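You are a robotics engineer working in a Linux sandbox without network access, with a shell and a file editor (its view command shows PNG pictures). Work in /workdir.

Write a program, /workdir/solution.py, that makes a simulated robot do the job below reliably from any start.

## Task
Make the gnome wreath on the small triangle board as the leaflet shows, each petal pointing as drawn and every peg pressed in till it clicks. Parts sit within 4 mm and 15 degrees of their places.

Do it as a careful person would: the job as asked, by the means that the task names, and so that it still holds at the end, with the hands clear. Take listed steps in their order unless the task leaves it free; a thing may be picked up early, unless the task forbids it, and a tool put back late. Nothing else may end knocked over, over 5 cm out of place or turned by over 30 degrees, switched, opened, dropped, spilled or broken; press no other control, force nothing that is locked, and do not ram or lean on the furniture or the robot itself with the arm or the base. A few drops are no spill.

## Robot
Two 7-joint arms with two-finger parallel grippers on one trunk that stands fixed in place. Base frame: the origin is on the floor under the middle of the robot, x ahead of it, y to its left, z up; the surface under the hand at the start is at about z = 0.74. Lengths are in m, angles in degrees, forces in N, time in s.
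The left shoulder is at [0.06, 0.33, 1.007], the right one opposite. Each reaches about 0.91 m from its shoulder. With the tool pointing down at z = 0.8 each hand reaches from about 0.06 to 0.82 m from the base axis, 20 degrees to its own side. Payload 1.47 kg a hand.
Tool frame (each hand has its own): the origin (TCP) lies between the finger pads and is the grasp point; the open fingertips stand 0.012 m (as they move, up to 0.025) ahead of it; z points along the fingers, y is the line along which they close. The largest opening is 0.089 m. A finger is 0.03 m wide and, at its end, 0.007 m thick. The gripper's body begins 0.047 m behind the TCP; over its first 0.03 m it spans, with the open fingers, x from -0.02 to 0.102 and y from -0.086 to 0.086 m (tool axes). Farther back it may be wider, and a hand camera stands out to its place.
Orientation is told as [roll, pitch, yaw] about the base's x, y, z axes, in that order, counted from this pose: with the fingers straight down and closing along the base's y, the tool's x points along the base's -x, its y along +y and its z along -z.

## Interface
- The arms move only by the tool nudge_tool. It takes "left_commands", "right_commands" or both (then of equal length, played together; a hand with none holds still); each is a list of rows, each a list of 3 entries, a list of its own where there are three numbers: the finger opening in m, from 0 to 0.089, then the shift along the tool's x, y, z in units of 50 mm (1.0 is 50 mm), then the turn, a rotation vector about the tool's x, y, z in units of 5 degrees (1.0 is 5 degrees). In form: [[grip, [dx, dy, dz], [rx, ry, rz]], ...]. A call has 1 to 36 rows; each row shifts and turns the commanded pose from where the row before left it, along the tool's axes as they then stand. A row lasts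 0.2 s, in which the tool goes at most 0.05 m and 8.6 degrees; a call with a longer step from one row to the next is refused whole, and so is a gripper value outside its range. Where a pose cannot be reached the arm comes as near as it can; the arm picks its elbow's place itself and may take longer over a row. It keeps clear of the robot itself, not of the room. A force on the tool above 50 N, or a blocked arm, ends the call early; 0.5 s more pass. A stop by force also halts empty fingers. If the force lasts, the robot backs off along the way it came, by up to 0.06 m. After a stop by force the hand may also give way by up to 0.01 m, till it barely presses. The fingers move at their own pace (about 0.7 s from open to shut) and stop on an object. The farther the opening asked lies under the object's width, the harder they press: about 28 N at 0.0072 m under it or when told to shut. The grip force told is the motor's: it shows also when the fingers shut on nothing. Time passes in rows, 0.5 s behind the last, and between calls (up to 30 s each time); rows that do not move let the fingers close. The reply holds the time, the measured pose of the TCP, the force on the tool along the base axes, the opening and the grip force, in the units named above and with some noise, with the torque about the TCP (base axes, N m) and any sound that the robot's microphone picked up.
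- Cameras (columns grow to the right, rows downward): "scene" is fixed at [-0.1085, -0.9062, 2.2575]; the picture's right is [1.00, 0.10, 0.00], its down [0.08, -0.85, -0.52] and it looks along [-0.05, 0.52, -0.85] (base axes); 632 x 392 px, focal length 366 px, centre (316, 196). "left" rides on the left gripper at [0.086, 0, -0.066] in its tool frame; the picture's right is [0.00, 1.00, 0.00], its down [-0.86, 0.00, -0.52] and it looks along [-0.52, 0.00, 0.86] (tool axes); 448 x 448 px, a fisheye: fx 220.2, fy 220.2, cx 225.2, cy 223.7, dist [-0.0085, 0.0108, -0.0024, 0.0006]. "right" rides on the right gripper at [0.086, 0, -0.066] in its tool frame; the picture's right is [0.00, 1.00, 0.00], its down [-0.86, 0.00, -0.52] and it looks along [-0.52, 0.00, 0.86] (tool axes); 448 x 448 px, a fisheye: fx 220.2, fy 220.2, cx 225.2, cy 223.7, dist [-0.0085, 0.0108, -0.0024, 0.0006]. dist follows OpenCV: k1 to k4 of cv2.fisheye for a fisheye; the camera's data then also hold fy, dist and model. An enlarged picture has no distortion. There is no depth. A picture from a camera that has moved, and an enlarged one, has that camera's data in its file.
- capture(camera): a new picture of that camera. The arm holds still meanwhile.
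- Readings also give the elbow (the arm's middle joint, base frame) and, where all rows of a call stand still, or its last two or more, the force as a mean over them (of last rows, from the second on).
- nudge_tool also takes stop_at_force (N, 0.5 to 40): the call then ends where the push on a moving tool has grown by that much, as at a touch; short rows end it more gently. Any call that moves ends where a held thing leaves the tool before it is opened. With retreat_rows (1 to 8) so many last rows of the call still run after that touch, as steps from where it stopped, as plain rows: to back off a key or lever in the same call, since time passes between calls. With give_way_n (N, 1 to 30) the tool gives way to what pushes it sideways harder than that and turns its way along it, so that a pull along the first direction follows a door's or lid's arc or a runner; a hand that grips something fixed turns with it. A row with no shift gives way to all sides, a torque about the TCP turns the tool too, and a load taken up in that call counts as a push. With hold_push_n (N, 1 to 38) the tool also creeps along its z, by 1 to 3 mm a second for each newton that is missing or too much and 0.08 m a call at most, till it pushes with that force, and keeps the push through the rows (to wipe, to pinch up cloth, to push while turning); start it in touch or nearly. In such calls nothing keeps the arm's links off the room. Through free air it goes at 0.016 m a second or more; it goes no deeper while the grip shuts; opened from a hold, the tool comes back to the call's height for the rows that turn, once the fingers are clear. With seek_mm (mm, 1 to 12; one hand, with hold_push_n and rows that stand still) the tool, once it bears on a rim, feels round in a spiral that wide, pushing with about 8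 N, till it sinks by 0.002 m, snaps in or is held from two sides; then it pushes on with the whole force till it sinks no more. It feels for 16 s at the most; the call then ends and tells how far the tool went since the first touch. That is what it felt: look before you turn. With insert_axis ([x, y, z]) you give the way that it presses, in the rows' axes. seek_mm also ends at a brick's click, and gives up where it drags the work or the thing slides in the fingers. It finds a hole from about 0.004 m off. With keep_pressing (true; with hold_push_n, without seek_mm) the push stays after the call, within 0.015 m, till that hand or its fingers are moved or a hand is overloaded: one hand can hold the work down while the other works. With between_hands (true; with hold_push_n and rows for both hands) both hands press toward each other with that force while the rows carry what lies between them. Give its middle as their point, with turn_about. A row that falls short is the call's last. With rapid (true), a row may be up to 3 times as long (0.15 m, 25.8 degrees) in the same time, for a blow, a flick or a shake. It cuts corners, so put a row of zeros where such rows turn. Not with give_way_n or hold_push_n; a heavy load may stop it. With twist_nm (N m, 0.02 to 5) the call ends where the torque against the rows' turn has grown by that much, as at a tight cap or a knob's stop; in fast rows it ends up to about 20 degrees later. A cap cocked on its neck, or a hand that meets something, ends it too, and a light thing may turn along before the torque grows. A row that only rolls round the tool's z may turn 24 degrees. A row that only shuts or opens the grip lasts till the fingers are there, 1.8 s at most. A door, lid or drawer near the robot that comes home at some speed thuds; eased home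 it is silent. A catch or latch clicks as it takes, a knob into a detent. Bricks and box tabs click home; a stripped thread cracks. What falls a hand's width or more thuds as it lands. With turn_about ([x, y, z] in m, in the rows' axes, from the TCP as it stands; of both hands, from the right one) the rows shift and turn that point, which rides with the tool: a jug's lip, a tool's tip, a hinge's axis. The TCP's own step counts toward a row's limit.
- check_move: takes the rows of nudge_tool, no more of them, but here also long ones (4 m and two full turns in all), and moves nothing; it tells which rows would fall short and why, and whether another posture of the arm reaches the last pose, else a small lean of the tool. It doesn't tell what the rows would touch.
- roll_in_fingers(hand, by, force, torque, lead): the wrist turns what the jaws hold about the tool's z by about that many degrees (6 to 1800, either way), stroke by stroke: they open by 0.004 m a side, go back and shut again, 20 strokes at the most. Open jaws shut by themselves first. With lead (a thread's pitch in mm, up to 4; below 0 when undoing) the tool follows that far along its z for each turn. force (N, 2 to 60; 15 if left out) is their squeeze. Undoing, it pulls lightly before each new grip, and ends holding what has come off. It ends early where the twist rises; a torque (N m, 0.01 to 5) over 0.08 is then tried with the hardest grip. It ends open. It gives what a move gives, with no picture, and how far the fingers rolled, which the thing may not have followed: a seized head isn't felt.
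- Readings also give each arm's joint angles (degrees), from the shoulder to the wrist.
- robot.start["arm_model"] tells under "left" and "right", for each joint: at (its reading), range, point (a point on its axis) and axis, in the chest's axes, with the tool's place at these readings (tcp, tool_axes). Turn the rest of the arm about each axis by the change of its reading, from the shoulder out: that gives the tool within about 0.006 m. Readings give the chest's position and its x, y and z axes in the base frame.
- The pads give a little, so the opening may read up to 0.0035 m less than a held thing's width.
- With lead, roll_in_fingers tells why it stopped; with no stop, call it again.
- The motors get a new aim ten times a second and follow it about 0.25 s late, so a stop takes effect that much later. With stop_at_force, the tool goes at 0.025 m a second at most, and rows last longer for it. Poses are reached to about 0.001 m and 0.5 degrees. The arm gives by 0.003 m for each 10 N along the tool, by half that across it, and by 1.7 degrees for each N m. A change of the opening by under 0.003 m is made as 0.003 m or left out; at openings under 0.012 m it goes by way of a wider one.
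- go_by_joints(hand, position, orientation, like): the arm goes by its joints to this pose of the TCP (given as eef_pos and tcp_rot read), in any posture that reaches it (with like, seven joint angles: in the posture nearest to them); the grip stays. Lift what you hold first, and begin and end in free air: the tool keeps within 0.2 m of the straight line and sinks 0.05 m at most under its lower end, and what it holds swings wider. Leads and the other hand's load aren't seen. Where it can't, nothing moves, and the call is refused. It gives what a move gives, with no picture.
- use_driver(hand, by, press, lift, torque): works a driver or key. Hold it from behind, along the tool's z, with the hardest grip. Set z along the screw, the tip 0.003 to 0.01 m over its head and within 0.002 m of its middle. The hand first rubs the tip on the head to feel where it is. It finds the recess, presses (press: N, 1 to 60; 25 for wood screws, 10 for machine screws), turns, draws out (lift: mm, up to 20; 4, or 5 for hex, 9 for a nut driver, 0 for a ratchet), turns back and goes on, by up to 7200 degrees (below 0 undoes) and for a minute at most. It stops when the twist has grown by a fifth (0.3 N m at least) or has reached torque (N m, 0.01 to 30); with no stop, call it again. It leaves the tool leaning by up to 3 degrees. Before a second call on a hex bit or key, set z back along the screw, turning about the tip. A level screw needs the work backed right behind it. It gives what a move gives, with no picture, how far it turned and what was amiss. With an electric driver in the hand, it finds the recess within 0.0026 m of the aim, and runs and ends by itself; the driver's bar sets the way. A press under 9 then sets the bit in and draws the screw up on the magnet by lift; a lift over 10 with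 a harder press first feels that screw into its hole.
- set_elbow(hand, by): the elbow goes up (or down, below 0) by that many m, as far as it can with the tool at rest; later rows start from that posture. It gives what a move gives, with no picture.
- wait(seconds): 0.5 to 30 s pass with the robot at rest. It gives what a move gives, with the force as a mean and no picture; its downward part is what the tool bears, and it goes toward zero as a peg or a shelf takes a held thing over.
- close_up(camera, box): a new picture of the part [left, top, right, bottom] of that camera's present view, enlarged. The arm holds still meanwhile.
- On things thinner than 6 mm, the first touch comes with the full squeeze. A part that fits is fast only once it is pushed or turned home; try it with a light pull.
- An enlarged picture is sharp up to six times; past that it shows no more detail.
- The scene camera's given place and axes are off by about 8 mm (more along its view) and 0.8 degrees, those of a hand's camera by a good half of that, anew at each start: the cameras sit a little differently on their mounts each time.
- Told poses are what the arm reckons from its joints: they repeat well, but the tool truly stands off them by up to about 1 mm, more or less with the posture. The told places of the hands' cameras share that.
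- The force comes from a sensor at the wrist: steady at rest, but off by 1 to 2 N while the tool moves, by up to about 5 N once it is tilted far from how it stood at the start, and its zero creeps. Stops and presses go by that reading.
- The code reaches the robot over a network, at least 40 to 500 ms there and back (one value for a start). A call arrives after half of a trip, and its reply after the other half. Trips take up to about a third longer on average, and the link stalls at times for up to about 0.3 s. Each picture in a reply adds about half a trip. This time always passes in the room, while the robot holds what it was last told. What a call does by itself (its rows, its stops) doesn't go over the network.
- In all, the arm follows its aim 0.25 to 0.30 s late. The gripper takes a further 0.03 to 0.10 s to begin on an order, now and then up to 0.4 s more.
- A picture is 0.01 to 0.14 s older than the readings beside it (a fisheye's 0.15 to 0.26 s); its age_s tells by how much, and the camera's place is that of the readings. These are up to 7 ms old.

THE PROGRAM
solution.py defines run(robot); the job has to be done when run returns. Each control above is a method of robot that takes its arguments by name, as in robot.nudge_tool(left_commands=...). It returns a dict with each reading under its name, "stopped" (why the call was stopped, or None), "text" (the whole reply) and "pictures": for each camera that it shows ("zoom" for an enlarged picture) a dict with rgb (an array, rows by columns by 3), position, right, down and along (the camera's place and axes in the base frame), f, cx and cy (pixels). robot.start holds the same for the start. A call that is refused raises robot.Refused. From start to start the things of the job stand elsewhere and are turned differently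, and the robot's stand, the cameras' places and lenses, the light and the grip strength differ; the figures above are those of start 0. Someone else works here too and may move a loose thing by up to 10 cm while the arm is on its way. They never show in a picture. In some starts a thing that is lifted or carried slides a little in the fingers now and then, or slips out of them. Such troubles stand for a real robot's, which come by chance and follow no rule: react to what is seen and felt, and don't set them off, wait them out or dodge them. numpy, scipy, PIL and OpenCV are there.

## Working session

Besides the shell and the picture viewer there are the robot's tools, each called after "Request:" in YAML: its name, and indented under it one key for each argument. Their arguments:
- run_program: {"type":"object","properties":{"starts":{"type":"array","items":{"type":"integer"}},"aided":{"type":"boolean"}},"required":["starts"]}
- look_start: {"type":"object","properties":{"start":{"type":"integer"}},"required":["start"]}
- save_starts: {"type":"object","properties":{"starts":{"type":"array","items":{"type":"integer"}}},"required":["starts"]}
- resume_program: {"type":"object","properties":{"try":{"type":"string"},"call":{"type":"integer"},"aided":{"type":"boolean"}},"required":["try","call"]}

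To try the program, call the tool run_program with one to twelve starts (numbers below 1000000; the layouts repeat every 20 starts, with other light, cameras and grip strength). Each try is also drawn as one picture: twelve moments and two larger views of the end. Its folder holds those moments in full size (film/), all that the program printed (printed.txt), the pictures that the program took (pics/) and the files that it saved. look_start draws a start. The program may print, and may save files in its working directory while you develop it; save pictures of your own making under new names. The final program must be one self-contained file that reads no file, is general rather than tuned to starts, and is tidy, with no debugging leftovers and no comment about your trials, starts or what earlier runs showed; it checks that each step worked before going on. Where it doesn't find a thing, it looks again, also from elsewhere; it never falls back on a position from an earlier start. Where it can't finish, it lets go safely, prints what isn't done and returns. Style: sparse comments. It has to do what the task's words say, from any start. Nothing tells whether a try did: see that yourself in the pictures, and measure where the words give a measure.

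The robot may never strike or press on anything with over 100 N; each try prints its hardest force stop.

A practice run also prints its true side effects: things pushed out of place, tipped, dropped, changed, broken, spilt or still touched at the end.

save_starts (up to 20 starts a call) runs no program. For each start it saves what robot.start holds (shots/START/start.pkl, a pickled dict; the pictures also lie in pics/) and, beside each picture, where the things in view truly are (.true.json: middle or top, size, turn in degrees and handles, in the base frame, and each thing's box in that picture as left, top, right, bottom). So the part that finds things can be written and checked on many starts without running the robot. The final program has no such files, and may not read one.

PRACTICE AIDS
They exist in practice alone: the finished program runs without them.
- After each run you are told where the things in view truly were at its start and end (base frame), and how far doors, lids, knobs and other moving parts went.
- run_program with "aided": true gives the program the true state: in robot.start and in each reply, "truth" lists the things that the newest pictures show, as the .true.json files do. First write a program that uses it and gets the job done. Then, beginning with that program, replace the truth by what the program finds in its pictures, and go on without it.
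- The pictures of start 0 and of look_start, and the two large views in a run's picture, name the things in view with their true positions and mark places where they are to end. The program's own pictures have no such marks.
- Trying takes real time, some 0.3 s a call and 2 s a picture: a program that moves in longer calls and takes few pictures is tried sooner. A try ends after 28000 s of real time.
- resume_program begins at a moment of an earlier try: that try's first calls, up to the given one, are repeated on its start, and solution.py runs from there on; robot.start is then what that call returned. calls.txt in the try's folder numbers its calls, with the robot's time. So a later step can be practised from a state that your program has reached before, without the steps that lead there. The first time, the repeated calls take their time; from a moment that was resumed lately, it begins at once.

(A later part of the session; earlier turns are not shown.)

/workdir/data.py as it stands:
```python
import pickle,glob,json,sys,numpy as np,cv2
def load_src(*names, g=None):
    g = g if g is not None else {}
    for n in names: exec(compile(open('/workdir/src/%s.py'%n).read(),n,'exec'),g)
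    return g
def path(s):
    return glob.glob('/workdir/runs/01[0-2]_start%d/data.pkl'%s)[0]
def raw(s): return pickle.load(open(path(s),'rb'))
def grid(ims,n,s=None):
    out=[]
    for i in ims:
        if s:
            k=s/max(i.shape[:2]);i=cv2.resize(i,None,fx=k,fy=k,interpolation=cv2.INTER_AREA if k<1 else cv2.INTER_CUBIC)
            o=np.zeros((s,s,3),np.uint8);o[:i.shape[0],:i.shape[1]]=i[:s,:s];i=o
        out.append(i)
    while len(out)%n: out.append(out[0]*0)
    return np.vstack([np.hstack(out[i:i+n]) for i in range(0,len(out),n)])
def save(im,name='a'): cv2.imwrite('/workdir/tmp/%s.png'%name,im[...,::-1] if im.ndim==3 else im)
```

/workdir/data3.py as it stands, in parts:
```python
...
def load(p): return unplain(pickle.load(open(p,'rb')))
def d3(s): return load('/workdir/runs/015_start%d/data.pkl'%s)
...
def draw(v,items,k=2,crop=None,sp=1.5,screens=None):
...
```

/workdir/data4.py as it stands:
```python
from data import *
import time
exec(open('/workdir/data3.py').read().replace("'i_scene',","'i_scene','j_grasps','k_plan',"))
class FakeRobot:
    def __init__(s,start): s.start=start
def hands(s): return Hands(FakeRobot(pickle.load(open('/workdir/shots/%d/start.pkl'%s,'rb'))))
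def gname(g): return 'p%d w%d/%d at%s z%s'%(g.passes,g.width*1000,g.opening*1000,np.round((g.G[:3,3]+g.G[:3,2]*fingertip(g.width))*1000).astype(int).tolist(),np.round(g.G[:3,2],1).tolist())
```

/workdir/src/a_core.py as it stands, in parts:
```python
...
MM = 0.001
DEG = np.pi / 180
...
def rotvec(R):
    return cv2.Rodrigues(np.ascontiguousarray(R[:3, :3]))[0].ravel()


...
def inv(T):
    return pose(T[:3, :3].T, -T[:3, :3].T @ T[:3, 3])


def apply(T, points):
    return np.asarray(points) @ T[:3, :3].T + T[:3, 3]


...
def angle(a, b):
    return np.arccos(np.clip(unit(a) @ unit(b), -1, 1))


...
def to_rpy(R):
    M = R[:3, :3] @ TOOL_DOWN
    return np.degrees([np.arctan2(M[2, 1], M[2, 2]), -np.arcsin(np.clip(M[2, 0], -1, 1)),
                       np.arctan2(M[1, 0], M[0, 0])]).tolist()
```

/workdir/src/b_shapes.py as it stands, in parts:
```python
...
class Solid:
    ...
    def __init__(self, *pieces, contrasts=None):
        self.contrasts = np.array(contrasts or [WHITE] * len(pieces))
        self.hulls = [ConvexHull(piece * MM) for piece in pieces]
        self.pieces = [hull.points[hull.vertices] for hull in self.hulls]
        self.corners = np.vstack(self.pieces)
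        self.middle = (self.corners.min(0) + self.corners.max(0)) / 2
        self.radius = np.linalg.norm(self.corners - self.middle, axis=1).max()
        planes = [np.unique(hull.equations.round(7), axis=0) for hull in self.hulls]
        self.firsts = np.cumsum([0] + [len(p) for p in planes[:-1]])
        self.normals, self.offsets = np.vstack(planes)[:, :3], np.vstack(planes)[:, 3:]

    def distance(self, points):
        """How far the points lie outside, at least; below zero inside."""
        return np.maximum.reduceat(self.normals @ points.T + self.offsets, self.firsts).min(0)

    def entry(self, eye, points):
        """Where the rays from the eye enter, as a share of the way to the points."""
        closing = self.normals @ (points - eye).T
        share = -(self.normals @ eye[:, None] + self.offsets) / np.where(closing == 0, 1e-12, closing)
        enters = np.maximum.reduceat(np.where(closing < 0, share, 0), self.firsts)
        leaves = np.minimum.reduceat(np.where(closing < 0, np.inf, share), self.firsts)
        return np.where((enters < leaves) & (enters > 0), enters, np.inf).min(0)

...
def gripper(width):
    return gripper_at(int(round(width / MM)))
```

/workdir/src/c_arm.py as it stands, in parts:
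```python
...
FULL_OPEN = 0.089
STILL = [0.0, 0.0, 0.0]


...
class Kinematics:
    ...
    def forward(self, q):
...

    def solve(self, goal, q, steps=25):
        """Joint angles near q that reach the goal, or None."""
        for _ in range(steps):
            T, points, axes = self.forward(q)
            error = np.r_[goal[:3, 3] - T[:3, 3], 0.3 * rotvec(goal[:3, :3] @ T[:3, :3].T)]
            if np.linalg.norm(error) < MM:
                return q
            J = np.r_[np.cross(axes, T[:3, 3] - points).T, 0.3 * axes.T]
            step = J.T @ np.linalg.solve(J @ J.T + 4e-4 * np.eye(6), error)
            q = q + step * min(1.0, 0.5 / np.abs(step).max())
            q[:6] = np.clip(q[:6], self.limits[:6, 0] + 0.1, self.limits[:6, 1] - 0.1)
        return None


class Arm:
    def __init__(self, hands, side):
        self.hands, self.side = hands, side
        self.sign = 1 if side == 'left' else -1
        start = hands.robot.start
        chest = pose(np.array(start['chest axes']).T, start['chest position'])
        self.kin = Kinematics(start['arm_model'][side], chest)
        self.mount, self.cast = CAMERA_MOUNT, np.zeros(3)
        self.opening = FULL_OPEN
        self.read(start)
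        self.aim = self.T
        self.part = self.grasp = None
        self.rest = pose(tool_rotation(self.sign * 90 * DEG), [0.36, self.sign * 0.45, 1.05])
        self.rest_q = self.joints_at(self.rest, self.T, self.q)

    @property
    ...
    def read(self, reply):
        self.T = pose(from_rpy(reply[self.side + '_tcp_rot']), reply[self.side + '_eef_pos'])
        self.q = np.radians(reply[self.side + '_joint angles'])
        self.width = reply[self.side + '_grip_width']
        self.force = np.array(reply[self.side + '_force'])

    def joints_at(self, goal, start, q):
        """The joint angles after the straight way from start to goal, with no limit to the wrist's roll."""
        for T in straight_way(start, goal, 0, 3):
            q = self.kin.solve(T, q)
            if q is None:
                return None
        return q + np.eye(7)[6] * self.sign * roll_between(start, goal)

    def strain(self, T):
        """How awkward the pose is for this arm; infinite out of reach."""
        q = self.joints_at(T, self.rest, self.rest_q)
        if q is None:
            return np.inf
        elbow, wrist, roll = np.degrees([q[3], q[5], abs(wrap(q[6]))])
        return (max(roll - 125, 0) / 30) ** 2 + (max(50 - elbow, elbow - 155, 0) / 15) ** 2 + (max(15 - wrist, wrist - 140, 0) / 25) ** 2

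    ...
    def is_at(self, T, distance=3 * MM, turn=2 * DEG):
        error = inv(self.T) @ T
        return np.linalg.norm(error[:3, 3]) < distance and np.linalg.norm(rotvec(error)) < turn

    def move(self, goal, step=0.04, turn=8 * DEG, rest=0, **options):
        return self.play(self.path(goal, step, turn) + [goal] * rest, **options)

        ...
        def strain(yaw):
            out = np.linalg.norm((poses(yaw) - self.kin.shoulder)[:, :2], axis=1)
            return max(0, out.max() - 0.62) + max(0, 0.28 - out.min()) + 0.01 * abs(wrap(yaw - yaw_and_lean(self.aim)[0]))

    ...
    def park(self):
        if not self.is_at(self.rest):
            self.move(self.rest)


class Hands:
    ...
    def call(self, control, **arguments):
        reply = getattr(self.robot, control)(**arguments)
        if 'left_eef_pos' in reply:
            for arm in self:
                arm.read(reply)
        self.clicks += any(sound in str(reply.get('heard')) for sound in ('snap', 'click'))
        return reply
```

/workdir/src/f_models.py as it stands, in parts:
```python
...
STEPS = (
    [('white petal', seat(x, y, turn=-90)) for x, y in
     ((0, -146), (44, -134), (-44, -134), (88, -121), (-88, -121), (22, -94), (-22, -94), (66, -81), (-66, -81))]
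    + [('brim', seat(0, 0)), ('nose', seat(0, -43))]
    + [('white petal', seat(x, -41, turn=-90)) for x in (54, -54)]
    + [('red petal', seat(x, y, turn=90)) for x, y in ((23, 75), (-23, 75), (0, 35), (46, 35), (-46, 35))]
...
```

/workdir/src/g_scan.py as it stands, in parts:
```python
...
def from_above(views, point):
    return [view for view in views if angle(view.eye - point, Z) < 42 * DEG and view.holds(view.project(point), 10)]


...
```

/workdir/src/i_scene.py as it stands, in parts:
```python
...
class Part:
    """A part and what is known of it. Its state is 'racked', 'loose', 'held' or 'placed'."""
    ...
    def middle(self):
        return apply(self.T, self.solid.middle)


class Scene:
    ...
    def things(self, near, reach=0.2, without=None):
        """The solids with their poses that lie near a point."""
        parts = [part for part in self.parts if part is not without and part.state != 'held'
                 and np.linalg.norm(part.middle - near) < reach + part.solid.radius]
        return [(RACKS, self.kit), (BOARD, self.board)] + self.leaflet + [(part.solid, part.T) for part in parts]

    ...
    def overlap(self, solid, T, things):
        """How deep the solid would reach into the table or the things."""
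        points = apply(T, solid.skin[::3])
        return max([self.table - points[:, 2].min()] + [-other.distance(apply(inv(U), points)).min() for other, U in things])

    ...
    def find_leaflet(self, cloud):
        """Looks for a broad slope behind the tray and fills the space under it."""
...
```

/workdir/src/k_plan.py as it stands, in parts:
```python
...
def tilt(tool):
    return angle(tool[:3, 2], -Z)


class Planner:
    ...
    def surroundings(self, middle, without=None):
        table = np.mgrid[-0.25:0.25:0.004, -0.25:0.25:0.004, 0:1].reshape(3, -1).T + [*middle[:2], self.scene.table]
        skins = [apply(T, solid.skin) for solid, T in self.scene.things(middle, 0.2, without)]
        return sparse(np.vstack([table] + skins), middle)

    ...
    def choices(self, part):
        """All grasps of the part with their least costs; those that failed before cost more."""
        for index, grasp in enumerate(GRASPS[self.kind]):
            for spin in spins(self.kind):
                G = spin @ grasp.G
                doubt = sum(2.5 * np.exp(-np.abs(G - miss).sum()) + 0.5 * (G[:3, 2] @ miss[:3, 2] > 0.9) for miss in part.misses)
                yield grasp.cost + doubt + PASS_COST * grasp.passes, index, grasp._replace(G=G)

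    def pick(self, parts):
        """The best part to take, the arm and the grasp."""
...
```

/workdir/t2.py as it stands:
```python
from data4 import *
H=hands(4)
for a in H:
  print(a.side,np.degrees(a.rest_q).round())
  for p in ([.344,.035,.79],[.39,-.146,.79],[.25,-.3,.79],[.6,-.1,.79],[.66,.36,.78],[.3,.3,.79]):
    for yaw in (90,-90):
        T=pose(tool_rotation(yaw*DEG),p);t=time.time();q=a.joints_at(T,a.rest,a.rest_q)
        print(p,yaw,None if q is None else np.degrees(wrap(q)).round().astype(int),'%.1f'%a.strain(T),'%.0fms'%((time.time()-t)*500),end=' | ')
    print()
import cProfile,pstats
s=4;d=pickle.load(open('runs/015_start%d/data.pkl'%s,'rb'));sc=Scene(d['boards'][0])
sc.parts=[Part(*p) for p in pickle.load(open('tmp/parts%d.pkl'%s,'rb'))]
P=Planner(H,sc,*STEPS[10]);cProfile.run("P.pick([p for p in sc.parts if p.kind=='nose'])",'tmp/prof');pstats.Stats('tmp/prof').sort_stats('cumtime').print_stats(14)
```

```bash
cd /workdir && python - <<'E'
p='/workdir/src/b_shapes.py';s=open(p).read()
s=s.replace('''        planes = [np.unique(hull.equations.round(7), axis=0) for hull in self.hulls]
        self.firsts = np.cumsum([0] + [len(p) for p in planes[:-1]])
        self.normals, self.offsets = np.vstack(planes)[:, :3], np.vstack(planes)[:, 3:]
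''','''        planes = [np.unique(hull.equations.round(7), axis=0) for hull in self.hulls]
        ends = np.cumsum([len(p) for p in planes])
        self.spans = [slice(end - len(p), end) for p, end in zip(planes, ends)]
        self.normals, self.offsets = np.split(np.vstack(planes).astype(np.float32), [3], axis=1)

    def most(self, values):
        """The greatest of each piece's values, given one row of them for each plane."""
        return np.array([values[span].max(0) for span in self.spans])
''')
s=s.replace("np.maximum.reduceat(self.normals @ points.T + self.offsets, self.firsts).min(0)","self.most(self.normals @ np.float32(points.T) + self.offsets).min(0)")
s=s.replace('''        closing = self.normals @ (points - eye).T
        share = -(self.normals @ eye[:, None] + self.offsets) / np.where(closing == 0, 1e-12, closing)
        enters = np.maximum.reduceat(np.where(closing < 0, share, 0), self.firsts)
        leaves = np.minimum.reduceat(np.where(closing < 0, np.inf, share), self.firsts)
''','''        closing = self.normals @ np.float32((points - eye).T)
        share = -(self.normals @ np.float32(eye[:, None]) + self.offsets) / np.where(closing == 0, 1e-12, closing)
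        enters = self.most(np.where(closing < 0, share, 0))
        leaves = -self.most(np.where(closing < 0, -np.inf, -share))
''')
open(p,'w').write(s)
p='/workdir/src/c_arm.py';s=open(p).read()
s=s.replace("        self.rest_q = self.joints_at(self.rest, self.T, self.q)\n","")
s=s.replace("self.joints_at(T, self.rest, self.rest_q)","self.joints_at(T, self.rest, np.radians(REST_JOINTS))")
s=s.replace("STILL = [0.0, 0.0, 0.0]\n","REST_JOINTS = [-22, -30, 0, 131, 0, 79, -112]\n")
s=s.replace('''        if not self.is_at(self.rest):
            self.move(self.rest)''','''        """Goes out of the way and sets the elbow upright, which drifts from move to move."""
        if not self.is_at(self.rest):
            self.move(self.rest)
        if np.abs(self.q - np.radians(REST_JOINTS)).max() > 30 * DEG:
            self.hands.call('go_by_joints', hand=self.side, position=self.rest[:3, 3].tolist(),
                            orientation=to_rpy(self.rest), like=REST_JOINTS)
            self.aim = self.T''')
open(p,'w').write(s)
E
sed -i 's/print(a.side,np.degrees(a.rest_q).round())/print(a.side,np.degrees(a.kin.solve(a.rest,np.radians(REST_JOINTS))).round())/; s/a.rest,a.rest_q/a.rest,np.radians(REST_JOINTS)/' t2.py
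export OMP_NUM_THREADS=1 OPENBLAS_NUM_THREADS=1; timeout 550 python t2.py | cut -c1-170 | grep -v "^$" | head -28; (timeout 500 python pl1.py 1 2 4 9 > tmp/oa &  timeout 500 python pl1.py 10 13 15 18 19 > tmp/ob; wait; cat tmp/oa tmp/ob)
```

```text
left [ -22.  -31.    0.  132.    0.   79. -112.]
[0.344, 0.035, 0.79] 90 [ -7  13  52 141 -19  33 -30] 0.0 4ms | [0.344, 0.035, 0.79] -90 [ -7  13  52 141 -19  33 150] 0.7 5ms | 
[0.39, -0.146, 0.79] 90 [ 19  43  44  99 -37  53 -12] 0.0 5ms | [0.39, -0.146, 0.79] -90 [ 19  43  44  99 -37  53 168] 2.0 5ms | 
[0.25, -0.3, 0.79] 90 [-80 -57 138  74  39  64 -36] 0.0 6ms | [0.25, -0.3, 0.79] -90 [-80 -57 138  74  39  64 144] 0.4 6ms | 
[0.6, -0.1, 0.79] 90 [ 22  61  32  59 -30  67 -39] 0.0 6ms | [0.6, -0.1, 0.79] -90 [ 22  61  32  59 -30  67 141] 0.3 5ms | 
[0.66, 0.36, 0.78] 90 [-12  39  11  95  -9  47 -87] 0.0 4ms | [0.66, 0.36, 0.78] -90 [-12  39  11  95  -9  47  93] 0.0 3ms | 
[0.3, 0.3, 0.79] 90 [ -7 -25  19 174  16  31 -93] 1.6 3ms | [0.3, 0.3, 0.79] -90 [ -7 -25  19 174  16  31  87] 1.6 3ms | 
right [ -22.  -31.    0.  132.    0.   79. -112.]
[0.344, 0.035, 0.79] 90 [  7  22  45 129 -26  38 161] 1.4 3ms | [0.344, 0.035, 0.79] -90 [  7  22  45 129 -26  38 -19] 0.0 3ms | 
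[0.39, -0.146, 0.79] 90 [-11   3  40 148  -4  29 122] 0.0 2ms | [0.39, -0.146, 0.79] -90 [-11   3  40 148  -4  29 -58] 0.0 3ms | 
[0.25, -0.3, 0.79] 90 None inf 8ms | [0.25, -0.3, 0.79] -90 None inf 8ms | 
[0.6, -0.1, 0.79] 90 [  0  38  28  98 -22  49 127] 0.0 3ms | [0.6, -0.1, 0.79] -90 [  0  38  28  98 -22  49 -53] 0.0 3ms | 
[0.66, 0.36, 0.78] 90 None inf 10ms | [0.66, 0.36, 0.78] -90 None inf 11ms | 
[0.3, 0.3, 0.79] 90 [ 44  61  44  67 -41  67 178] 3.1 4ms | [0.3, 0.3, 0.79] -90 [ 44  61  44  67 -41  67  -2] 0.0 4ms | 
Fri Jan  1 17:32:11 2027    tmp/prof
         1822429 function calls (1822262 primitive calls) in 3.704 seconds
   Ordered by: cumulative time
   List reduced from 194 to 14 due to restriction <14>
   ncalls  tottime  percall  cumtime  percall filename:lineno(function)
        1    0.000    0.000    3.704    3.704 {built-in method builtins.exec}
        1    0.001    0.001    3.704    3.704 <string>:1(<module>)
        1    0.016    0.016    3.703    3.703 k_plan:89(pick)
    165/1    0.005    0.000    3.355    3.355 k_plan:10(cheapest)
      778    0.008    0.000    3.352    0.004 k_plan:101(rate)
       59    0.000    0.000    1.903    0.032 k_plan:77(onward)
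      295    0.001    0.000    1.629    0.006 k_plan:62(finish)
       46    0.007    0.000    1.629    0.035 k_plan:50(seating)
      759    0.003    0.000    1.553    0.002 k_plan:55(rate)
layout 1
9 brim loose c10.1 l p1 w31/47 at[0, 0, 24] z[0.0, 0.0, 1.0] tilt8 -> c2.5 p0 w31/47 at[-35, 0, 11] z[0.0, 0.0, -1.0] (90,90) seat0.0 0.7s
10 nose loose c11.5 l p1 w41/57 at[-10, 0, 20] z[-1.0, 0.0, -0.0] tilt7 -> c4.0 p0 w41/57 at[1, -1, 15] z[0.2, -0.2, -1.0] (56,56) seat0.8 4.7s
12 white loose c13.9 r p0 w17/26 at[-5, 0, 6] z[0.0, 0.0, -1.0] tilt36 seat0.4 0.2s
0r:0.0 1r:0.0 2r:0.0 3r:0.0 4r:0.0 5r:0.0 6r:0.0 7r:0.0 8r:0.2 11r:0.1 13l:0.0 14l:0.0 15l:2.0 16l:2.0 17l:2.2 18l:0.5 19l:0.0
layout 2
8 white loose c16.0 r p1 w11/27 at[48, -10, 33] z[-0.2, -1.0, -0.1] tilt11 -> c0.7 p0 w17/33 at[-5, 0, 6] z[0.0, 0.0, -1.0] (68,68) seat0.0 1.4s
11 white loose c17.1 r p2 w17/33 at[-4, 0, 11] z[-0.4, 0.0, 0.9] tilt31 -> c4.1 p1 w11/27 at[40, 0, 30] z[-0.9, 0.0, -0.4] (44,44) -> c0.6 p0 w17/33 at[-5, 0, 6] z[0.0, 0.0, -1.0] (43,43) seat0.0 2.2s
12 white petal NO PICK 1
16 red p loose c13.7 l p1 w11/27 at[50, 8, 37] z[0.0, 0.9, 0.3] tilt26 -> c2.2 p0 w17/33 at[-2, 0, 6] z[0.0, 0.0, -1.0] (59,59) seat1.5 1.0s
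17 red petal none
0r:0.0 1r:0.0 2r:0.0 3r:0.0 4r:0.3 5r:0.0 6r:0.8 7r:1.4 9l:0.0 10l:0.8 13l:0.0 14l:0.0 15l:2.1 18l:0.5 19l:0.0
layout 4
10 nose loose c10.4 l p0 w41/57 at[-1, -4, 16] z[-0.2, -0.7, -0.7] tilt18 seat3.0 5.1s
11 white loose c10.1 r p1 w11/27 at[48, 10, 33] z[-0.2, 1.0, -0.1] tilt10 -> c0.3 p0 w17/33 at[-5, 0, 6] z[0.0, 0.0, -1.0] (50,50) seat0.0 0.2s
12 white loose c11.4 r p1 w6/22 at[0, 0, -2] z[0.0, 0.0, 1.0] tilt22 -> c1.0 p0 w17/33 at[-5, 0, 6] z[0.0, 0.0, -1.0] (90,90) seat0.0 0.5s
17 red p loose c13.2 l p1 w6/22 at[0, 0, -2] z[0.0, 0.0, 1.0] tilt14 -> c3.0 p0 w17/33 at[-2, 0, 6] z[0.0, 0.0, -1.0] (90,90) seat1.5 0.3s
18 pompo loose c11.3 l p1 w38/54 at[-2, -6, 24] z[-0.3, -1.0, -0.0] tilt9 -> c2.4 p0 w38/47 at[0, 0, 14] z[0.0, 0.0, -1.0] (45,45) seat0.5 1.9s
19 snowf loose c6.0 l p0 w14/30 at[0, 0, 5] z[0.0, 0.0, -1.0] tilt0 seat0.0 0.2s
0r:0.0 1r:0.0 2r:0.0 3r:0.0 4r:0.1 5r:0.7 6r:1.1 7l:2.4 8l:8.1 9l:0.0 13l:0.0 14l:0.0 15l:2.8 16r:5.0
layout 9
11 white loose c11.3 r p1 w6/22 at[0, 0, -2] z[0.0, 0.0, 1.0] tilt18 -> c1.0 p0 w17/33 at[-5, 0, 6] z[0.0, 0.0, -1.0] (90,90) seat0.0 0.2s
12 white loose c31.4 l p1 w11/27 at[42, -3, 30] z[-0.8, -0.3, -0.5] tilt55 -> c0.5 p0 w17/33 at[-5, 0, 6] z[0.0, 0.0, -1.0] (42,42) seat0.0 0.6s
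15 red p loose c8.0 l p0 w17/33 at[-2, 0, 6] z[0.0, 0.0, -1.0] tilt4 seat1.5 0.2s
16 red p loose c12.1 l p1 w11/27 at[48, 10, 33] z[-0.2, 1.0, -0.1] tilt10 -> c3.3 p0 w17/33 at[-2, 0, 6] z[0.0, 0.0, -1.0] (68,68) seat1.5 1.1s
17 red p loose c14.2 l p1 w11/27 at[47, 8, 35] z[-0.3, 0.9, 0.2] tilt11 -> c2.7 p0 w17/33 at[-2, 0, 6] z[0.0, 0.0, -1.0] (71,71) seat1.5 1.1s
0r:0.0 1r:0.0 2r:0.1 3r:0.0 4r:0.5 5r:0.2 6r:0.5 7r:2.3 8l:2.8 9l:0.0 10l:1.0 13l:0.0 14l:0.7 18l:0.8 19l:0.0
layout 10
8 white loose c10.1 r p1 w11/27 at[48, -10, 33] z[-0.2, -1.0, -0.1] tilt11 -> c0.7 p0 w17/33 at[-5, 0, 6] z[0.0, 0.0, -1.0] (68,68) seat0.0 0.5s
10 nose loose c11.6 l p1 w41/57 at[-2, -7, 28] z[-0.2, -0.7, 0.7] tilt13 -> c0.8 p0 w41/57 at[0, 0, 11] z[0.0, 0.0, -1.0] (67,67) seat0.5 2.1s
11 white loose c27.2 r p2 w17/33 at[-4, 0, 11] z[-0.4, 0.0, 0.9] tilt3 -> c4.1 p1 w11/27 at[40, 0, 30] z[-0.9, 0.0, -0.4] (44,44) -> c0.6 p0 w17/33 at[-5, 0, 6] z[0.0, 0.0, -1.0] (43,43) seat0.0 1.7s
12 white petal NO PICK 1
17 red p loose c9.9 l p0 w17/33 at[-2, 0, 6] z[0.0, 0.0, -1.0] tilt36 seat1.5 0.3s
0r:0.0 1r:0.0 2r:0.3 3r:0.2 4r:1.6 5r:1.3 6r:1.6 7l:6.0 9l:0.0 13l:0.0 14l:0.0 15l:2.5 16l:3.8 18l:0.5 19l:0.0
layout 13
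8 white loose c11.5 r p1 w6/22 at[0, 0, -2] z[0.0, 0.0, 1.0] tilt22 -> c1.0 p0 w17/33 at[-5, 0, 6] z[0.0, 0.0, -1.0] (90,90) seat0.0 0.5s
11 white loose c14.4 r p2 w17/33 at[-4, 0, 11] z[-0.4, 0.0, 0.9] tilt2 -> c4.1 p1 w11/27 at[40, 0, 30] z[-0.9, 0.0, -0.4] (44,44) -> c0.6 p0 w17/33 at[-5, 0, 6] z[0.0, 0.0, -1.0] (43,43) seat0.0 1.6s
12 white petal NO PICK 1
16 red p loose c13.6 l p1 w11/27 at[52, 8, 32] z[0.3, 0.9, -0.2] tilt13 -> c7.1 p1 w6/22 at[0, 0, -2] z[0.0, 0.0, 1.0] (50,50) -> c3.0 p0 w17/33 at[-2, 0, 6] z[0.0, 0.0, -1.0] (90,90) seat1.5 1.0s
17 red p loose c23.4 r p1 w11/20 at[48, 4, 33] z[-0.2, 1.0, -0.1] tilt35 -> c2.3 p0 w17/33 at[-2, 0, 6] z[0.0, 0.0, -1.0] (50,50) seat1.5 1.6s
19 snowf loose c6.0 l p0 w14/30 at[0, 0, 5] z[0.0, 0.0, -1.0] tilt0 seat0.0 0.2s
0r:0.0 1r:0.0 2r:0.0 3r:0.0 4r:0.0 5r:0.0 6r:0.3 7r:0.6 9l:0.0 10l:0.9 13l:0.0 14l:0.0 15l:2.0 18l:0.9
layout 15
5 white loose c10.1 r p1 w11/27 at[51, -10, 34] z[0.2, -1.0, 0.1] tilt13 -> c3.5 p0 w17/33 at[-2, 0, 6] z[0.3, 0.0, -0.9] (52,52) seat2.4 0.4s
6 white loose c12.0 r p1 w11/20 at[48, -10, 33] z[-0.2, -1.0, -0.1] tilt11 -> c0.7 p0 w17/33 at[-5, 0, 6] z[0.0, 0.0, -1.0] (68,68) seat0.0 0.5s
7 white loose c14.6 r p0 w17/33 at[-2, 0, 6] z[0.0, 0.0, -1.0] tilt9 seat0.0 0.7s
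8 white loose c17.1 r p1 w11/20 at[47, 3, 33] z[-0.5, 0.9, -0.2] tilt42 -> c1.1 p0 w17/33 at[-5, 0, 6] z[0.0, 0.0, -1.0] (47,47) seat0.0 0.8s
11 white loose c18.4 r p1 w11/27 at[47, -3, 33] z[-0.5, -0.9, -0.2] tilt15 -> c0.7 p0 w17/33 at[-5, 0, 6] z[0.0, 0.0, -1.0] (67,67) seat0.4 0.7s
12 white loose c29.4 l p1 w11/27 at[42, -3, 30] z[-0.8, -0.3, -0.5] tilt56 -> c0.5 p0 w17/33 at[-5, 0, 6] z[0.0, 0.0, -1.0] (42,42) seat0.0 0.5s
17 red p loose c14.7 l p1 w11/20 at[36, 9, 28] z[-0.2, 1.0, -0.1] tilt11 -> c7.4 p1 w6/22 at[0, 0, -2] z[0.0, 0.0, 1.0] (70,70) -> c3.0 p0 w17/33 at[-2, 0, 6] z[0.0, 0.0, -1.0] (90,90) seat1.5 1.1s
0r:0.0 1r:0.0 2r:0.1 3r:0.0 4r:0.7 9l:0.0 10l:0.9 13l:0.0 14l:0.0 15l:2.1 16l:3.0 18l:0.9 19l:0.0
layout 18
7 white loose c21.6 r p0 w17/26 at[-5, 0, 6] z[0.0, 0.0, -1.0] tilt39 seat0.0 0.6s
8 white petal NO PICK 2
11 white petal NO PICK 1
12 white petal none
17 red p loose c17.1 l p1 w11/27 at[46, 3, 33] z[-0.7, 0.6, -0.3] tilt35 -> c2.5 p0 w17/33 at[-2, 0, 6] z[0.0, 0.0, -1.0] (66,66) seat1.7 0.5s
19 snowf loose c6.0 l p0 w14/30 at[0, 0, 5] z[0.0, 0.0, -1.0] tilt2 seat0.0 0.2s
0r:0.2 1r:0.0 2r:1.5 3r:1.4 4r:1.9 5r:2.2 6l:6.0 9l:0.0 10l:0.9 13l:0.0 14l:0.0 15l:2.5 16l:3.8 18l:0.5
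layout 19
8 white loose c10.5 r p1 w11/27 at[48, -10, 33] z[-0.2, -1.0, -0.1] tilt6 -> c0.7 p0 w17/33 at[-5, 0, 6] z[0.0, 0.0, -1.0] (68,68) seat0.0 0.3s
11 white loose c18.7 l p1 w11/20 at[41, -3, 30] z[-0.9, -0.3, -0.4] tilt54 -> c0.8 p0 w17/33 at[-5, 0, 6] z[0.0, 0.0, -1.0] (44,44) seat0.0 0.9s
12 white petal NO PICK 1
17 red p loose c24.4 l p1 w11/27 at[48, 4, 33] z[-0.2, 1.0, -0.1] tilt29 -> c2.7 p0 w17/33 at[-2, 0, 6] z[0.0, 0.0, -1.0] (68,68) seat1.5 0.6s
19 snowf loose c11.0 l p1 w6/22 at[0, 0, -2] z[0.0, 0.0, 1.0] tilt1 -> c1.0 p0 w14/30 at[0, 0, 5] z[0.0, 0.0, -1.0] (90,90) seat0.0 0.7s
0r:0.0 1r:0.0 2r:0.0 3r:0.0 4r:0.0 5r:0.0 6r:0.0 7r:0.0 9l:0.0 10l:0.5 13l:0.0 14l:0.0 15l:2.0 16l:3.8 18l:0.5
```

```bash
cd /workdir && python - <<'E'
p='/workdir/src/c_arm.py';s=open(p).read()
a=s.index("    def solve(self");b=s.index("class Arm:")
s=s[:a]+'''    def solve(self, goal, q):
        """Joint angles near q that reach the goal, or None. The wrist's roll is left unlimited."""
        low, high = np.r_[self.limits[:6, 0] + 0.06, -np.inf], np.r_[self.limits[:6, 1] - 0.06, np.inf]
        for _ in range(25):
            T, points, axes = self.forward(q)
            error = np.r_[goal[:3, 3] - T[:3, 3], 0.3 * rotvec(goal[:3, :3] @ T[:3, :3].T)]
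            if np.linalg.norm(error) < MM:
                return q
            J = np.r_[np.cross(axes, T[:3, 3] - points).T, 0.3 * axes.T]
            for _ in range(2):
                step = J.T @ np.linalg.solve(J @ J.T + 2e-4 * np.eye(6), error)
                J = J * ~((q <= low) & (step < 0) | (q >= high) & (step > 0))
            q = np.clip(q + step * min(1.0, 0.5 / np.abs(step).max()), low, high)
        return None


'''+s[b:]
open(p,'w').write(s)
E
cat > pl2.py <<'E'
from data4 import *
ims=[]
for s in map(int,sys.argv[1:]):
    H=hands(s);d=d3(s);sc=Scene(d['boards'][0])
    sc.parts=[Part(*p) for p in pickle.load(open('tmp/parts%d.pkl'%s,'rb'))];sc.find_leaflet(np.load('tmp/cl%d.npy'%s))
    for n,(kind,place) in enumerate(STEPS):
        P=Planner(H,sc,kind,place);ps=[p for p in sc.parts if p.kind==kind and p.state!='placed']
        if not ps: continue
        c,ch=P.pick(ps);part=ch[0] if ch else ps[0]
        if c>18 or (c>5 and part.state=='racked'):
            pts=P.surroundings(part.middle,part);o=[]
            for cost,i,g in P.choices(part):
                T=part.T@g.G
                if tilt(T)<62*DEG: o.append((min(gripper(w).distance(apply(inv(T),pts)).min() for w in (g.width,g.opening))/MM,g,T))
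            o.sort(key=lambda e:-e[0])
            print(len(ims)//2,'L',s,n,part.state,'c%.1f'%c,part.middle.round(3),'ov%.1f'%(sc.overlap(part.solid,part.T,sc.things(part.middle,.1,part))/MM),ch and ch[1].side)
            for gap,g,T in o[:5:2]: print('     %.1f'%gap,gname(g),'tilt%d'%(tilt(T)/DEG),['%.1f'%a.strain(T) for a in H])
            vs=sorted(from_above(d['survey'],part.middle),key=lambda v:angle(v.eye-part.middle,Z))
            ims+=[draw(v,[(part.solid,part.T)],3,crop=.1) for v in (vs[0],vs[len(vs)//2])]
        part.state='placed';part.T=P.seat
save(grid(ims,6,250))
E
export OMP_NUM_THREADS=1 OPENBLAS_NUM_THREADS=1; timeout 550 python pl2.py 2 4 9 10 13 15 18 19
```

```text
0 L 2 12 loose cinf [ 0.462 -0.267  0.769] ov2.6 None
     -7.1 p1 w11/27 at[50, -4, 34] z[0.2, -1.0, 0.1] tilt28 ['inf', '0.4']
     -7.1 p1 w11/27 at[50, -4, 34] z[0.2, -1.0, 0.1] tilt28 ['inf', '0.0']
     -7.2 p1 w11/27 at[46, -3, 33] z[-0.7, -0.6, -0.3] tilt33 ['0.0', '0.1']
1 L 9 12 loose c31.4 [ 0.307 -0.256  0.769] ov-0.5 left
     -2.8 p1 w11/27 at[42, -3, 30] z[-0.8, -0.3, -0.5] tilt55 ['0.1', 'inf']
     -3.0 p1 w11/20 at[41, -3, 30] z[-0.9, -0.3, -0.4] tilt54 ['0.0', 'inf']
     -3.3 p1 w11/20 at[46, -1, 32] z[-0.9, -0.3, -0.4] tilt54 ['0.0', 'inf']
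2 L 10 11 loose c27.2 [ 0.546 -0.328  0.761] ov1.2 right
     -3.3 p2 w17/26 at[-4, 0, 11] z[-0.4, 0.0, 0.9] tilt3 ['inf', '0.2']
     -7.8 p1 w6/22 at[0, 0, -2] z[0.0, 0.0, 1.0] tilt21 ['inf', '0.9']
     -10.0 p2 w17/26 at[-1, 0, 12] z[0.0, 0.0, 1.0] tilt21 ['inf', '0.9']
3 L 10 12 loose cinf [ 0.331 -0.31   0.768] ov1.5 None
     -7.0 p1 w11/27 at[47, -8, 35] z[-0.3, -0.9, 0.2] tilt6 ['0.3', '1.6']
     -7.0 p1 w11/20 at[48, -4, 33] z[-0.2, -1.0, -0.1] tilt13 ['0.3', '0.1']
     -7.2 p1 w11/20 at[47, -8, 35] z[-0.3, -0.9, 0.2] tilt6 ['0.3', '1.6']
4 L 13 12 loose cinf [ 0.373 -0.112  0.769] ov0.6 None
     -6.8 p1 w11/27 at[36, -9, 28] z[-0.2, -1.0, -0.1] tilt11 ['0.5', '0.0']
     -6.8 p1 w11/27 at[36, -9, 28] z[-0.2, -1.0, -0.1] tilt11 ['0.0', '0.0']
     -6.8 p1 w11/20 at[47, -3, 33] z[-0.5, -0.9, -0.2] tilt14 ['0.2', '0.0']
5 L 13 17 loose c23.4 [0.277 0.463 0.759] ov-0.5 right
     1.1 p1 w11/20 at[50, 4, 34] z[0.2, 1.0, 0.1] tilt42 ['inf', 'inf']
     -0.1 p1 w11/20 at[51, 3, 35] z[0.5, 0.9, 0.2] tilt55 ['inf', 'inf']
     -0.3 p1 w11/20 at[48, 4, 33] z[-0.2, 1.0, -0.1] tilt35 ['2.2', '0.0']
6 L 15 11 loose c18.4 [ 0.516 -0.168  0.77 ] ov-0.3 right
     1.2 p1 w11/27 at[47, -3, 33] z[-0.5, -0.9, -0.2] tilt15 ['inf', '0.0']
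     1.2 p1 w11/20 at[47, -3, 33] z[-0.5, -0.9, -0.2] tilt15 ['inf', '0.0']
     0.7 p1 w11/20 at[48, -4, 33] z[-0.2, -1.0, -0.1] tilt10 ['0.0', '0.0']
7 L 15 12 loose c26.8 [ 0.359 -0.152  0.769] ov1.5 right
     -1.8 p1 w11/27 at[42, -3, 30] z[-0.8, -0.3, -0.5] tilt56 ['1.5', '0.1']
     -2.9 p1 w11/20 at[41, -3, 30] z[-0.9, -0.3, -0.4] tilt53 ['0.4', '0.2']
     -3.5 p1 w11/27 at[41, -3, 30] z[-0.9, -0.3, -0.4] tilt53 ['0.4', '0.2']
8 L 18 7 loose c21.6 [ 0.499 -0.427  0.756] ov-2.2 right
     -3.6 p0 w17/33 at[-2, 0, 6] z[0.3, 0.0, -0.9] tilt27 ['inf', '0.0']
     -3.7 p0 w17/26 at[-5, 0, 6] z[0.0, 0.0, -1.0] tilt39 ['inf', '0.3']
     -3.7 p0 w17/26 at[-2, 0, 6] z[0.3, 0.0, -0.9] tilt27 ['inf', '0.0']
9 L 18 8 loose cinf [ 0.439 -0.32   0.753] ov-0.0 None
     -12.1 p1 w11/20 at[54, 7, 33] z[0.6, 0.8, -0.0] tilt49 ['inf', '0.0']
     -13.4 p0 w17/26 at[2, 0, 8] z[0.6, 0.0, -0.8] tilt24 ['0.0', '0.0']
     -14.3 p0 w17/33 at[-2, 0, 6] z[0.0, 0.0, -1.0] tilt40 ['inf', '0.2']
10 L 18 11 loose cinf [ 0.343 -0.307  0.769] ov0.7 None
     -6.8 p1 w11/27 at[47, -8, 35] z[-0.3, -0.9, 0.2] tilt11 ['inf', '2.6']
     -6.9 p1 w11/20 at[47, -8, 35] z[-0.3, -0.9, 0.2] tilt11 ['inf', '2.6']
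     -7.1 p1 w11/20 at[50, -8, 37] z[0.0, -0.9, 0.3] tilt28 ['inf', '2.7']
11 L 19 12 loose cinf [ 0.628 -0.251  0.769] ov0.8 None
     -6.4 p1 w11/20 at[50, -8, 37] z[0.0, -0.9, 0.3] tilt27 ['inf', '1.6']
     -6.9 p1 w11/27 at[48, -4, 33] z[-0.2, -1.0, -0.1] tilt10 ['inf', '0.4']
     -7.1 p1 w11/20 at[50, -4, 34] z[0.2, -1.0, 0.1] tilt27 ['inf', '0.8']
12 L 19 17 loose c24.4 [0.675 0.306 0.771] ov3.2 left
     -0.0 p1 w11/20 at[47, 3, 33] z[-0.5, 0.9, -0.2] tilt39 ['inf', 'inf']
     -0.6 p1 w11/27 at[47, 3, 33] z[-0.5, 0.9, -0.2] tilt39 ['inf', 'inf']
     -0.7 p1 w11/27 at[48, 4, 33] z[-0.2, 1.0, -0.1] tilt29 ['1.9', 'inf']
```

View /workdir/tmp/a.png

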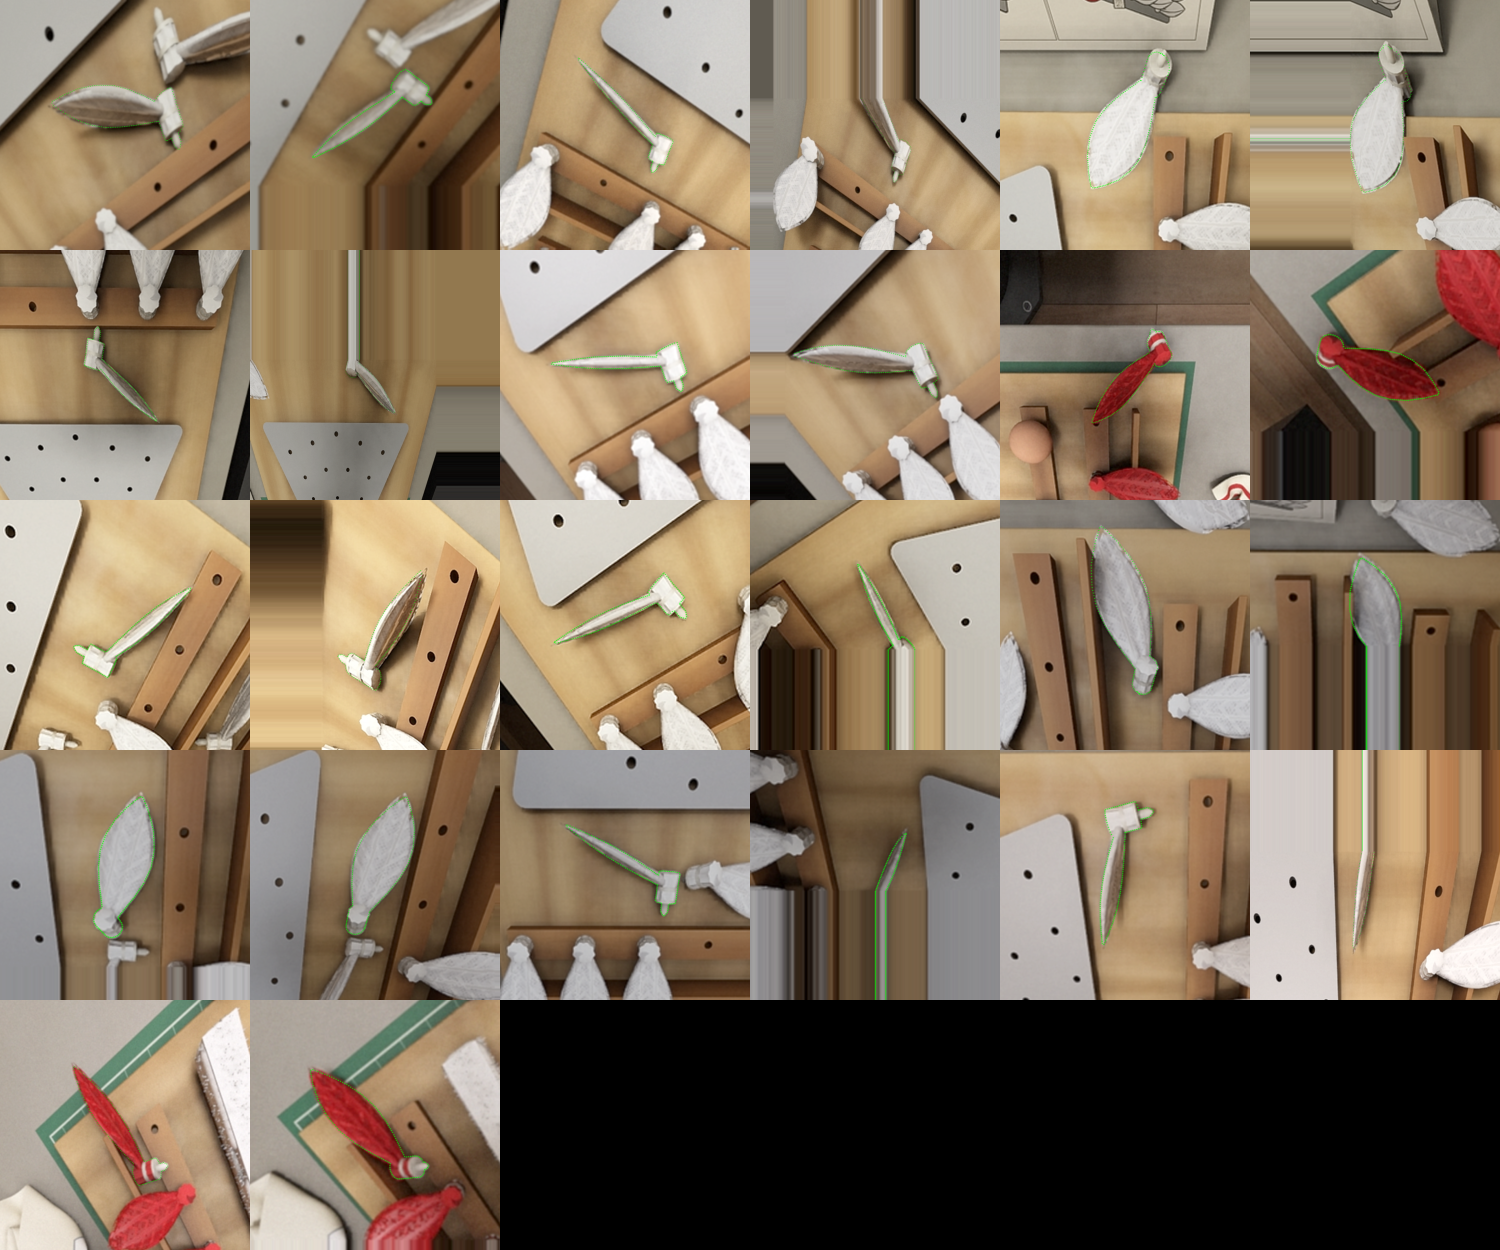

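```bash
cd /workdir && df -h . | tail -1; du -sh runs; ls runs/015_start1 runs/015_start1/pics | head -24; ls runs/015_start1/pics | wc -l; head -8 runs/015_start1/calls.txt | cut -c1-150; head -8 runs/015_start1/log.txt | cut -c1-100; python - <<'E'
import cv2,pickle,glob,numpy as np
d=pickle.load(open('/workdir/runs/015_start1/data.pkl','rb'))
f=sorted(glob.glob('/workdir/runs/015_start1/pics/*zoom*'));print(f[:4],len(f))
im=cv2.imread([x for x in f if not x.endswith('json')][1])[...,::-1];print(im.shape,np.abs(im.astype(int)-d['cal'][0]['rgb']).max() if im.shape==d['cal'][0]['rgb'].shape else d['cal'][0]['rgb'].shape)
E
```

```text
/dev/vda        252G  3.8G   78G   5% /
2.4G	runs
runs/015_start1:
calls.txt
data.pkl
film
film.png
log.txt
pics
printed.txt
solution.py

runs/015_start1/pics:
000_left.json
000_left.png
000_right.json
000_right.png
000_scene.json
000_scene.png
004_zoom.json
004_zoom.png
008_zoom.json
008_zoom.png
010_zoom.json
010_zoom.png
013_zoom.json
134
1 3.2 s nudge_tool
2 7.1 s nudge_tool
3 7.6 s close_up
4 9.2 s nudge_tool
5 13.4 s nudge_tool
6 13.8 s close_up
7 17.9 s nudge_tool
8 18.4 s close_up
   #1 3.2 nudge r 12  [0.3592, -0.4502, 1.0499] [-0.2, 0.3, -90.2] F [-0.8, -0.2, 0.0] w 0.0888 q [3
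   #2 7.1 nudge l 14  [0.4499, -0.0444, 1.0532] [0.0, -0.1, 90.0] F [-0.3, 0.2, 0.0] w 0.0888 q [78,
   #3 pic l 4.3s
board [ 0.4899074 -0.001188   0.7622   ]
   #4 9.2 nudge r 1  [0.3594, -0.4498, 1.0499] [-0.2, 0.2, -90.0] F [-0.1, 0.1, -0.3] w 0.0888 q [38
   #5 13.4 nudge l 16  [0.5124, -0.0089, 0.9287] [-0.2, 0.0, -17.7] F [-0.3, 0.3, 0.0] w 0.0888 q [5
   #6 pic l 2.2s
   #7 17.9 nudge l 14  [0.453, -0.0361, 0.9225] [-8.9, -23.3, 74.2] F [0.2, -1.3, 0.0] w 0.0888 q [9
['/workdir/runs/015_start1/pics/004_zoom.json', '/workdir/runs/015_start1/pics/004_zoom.png', '/workdir/runs/015_start1/pics/008_zoom.json', '/workdir/runs/015_start1/pics/008_zoom.png'] 128
(448, 448, 3) 0
```

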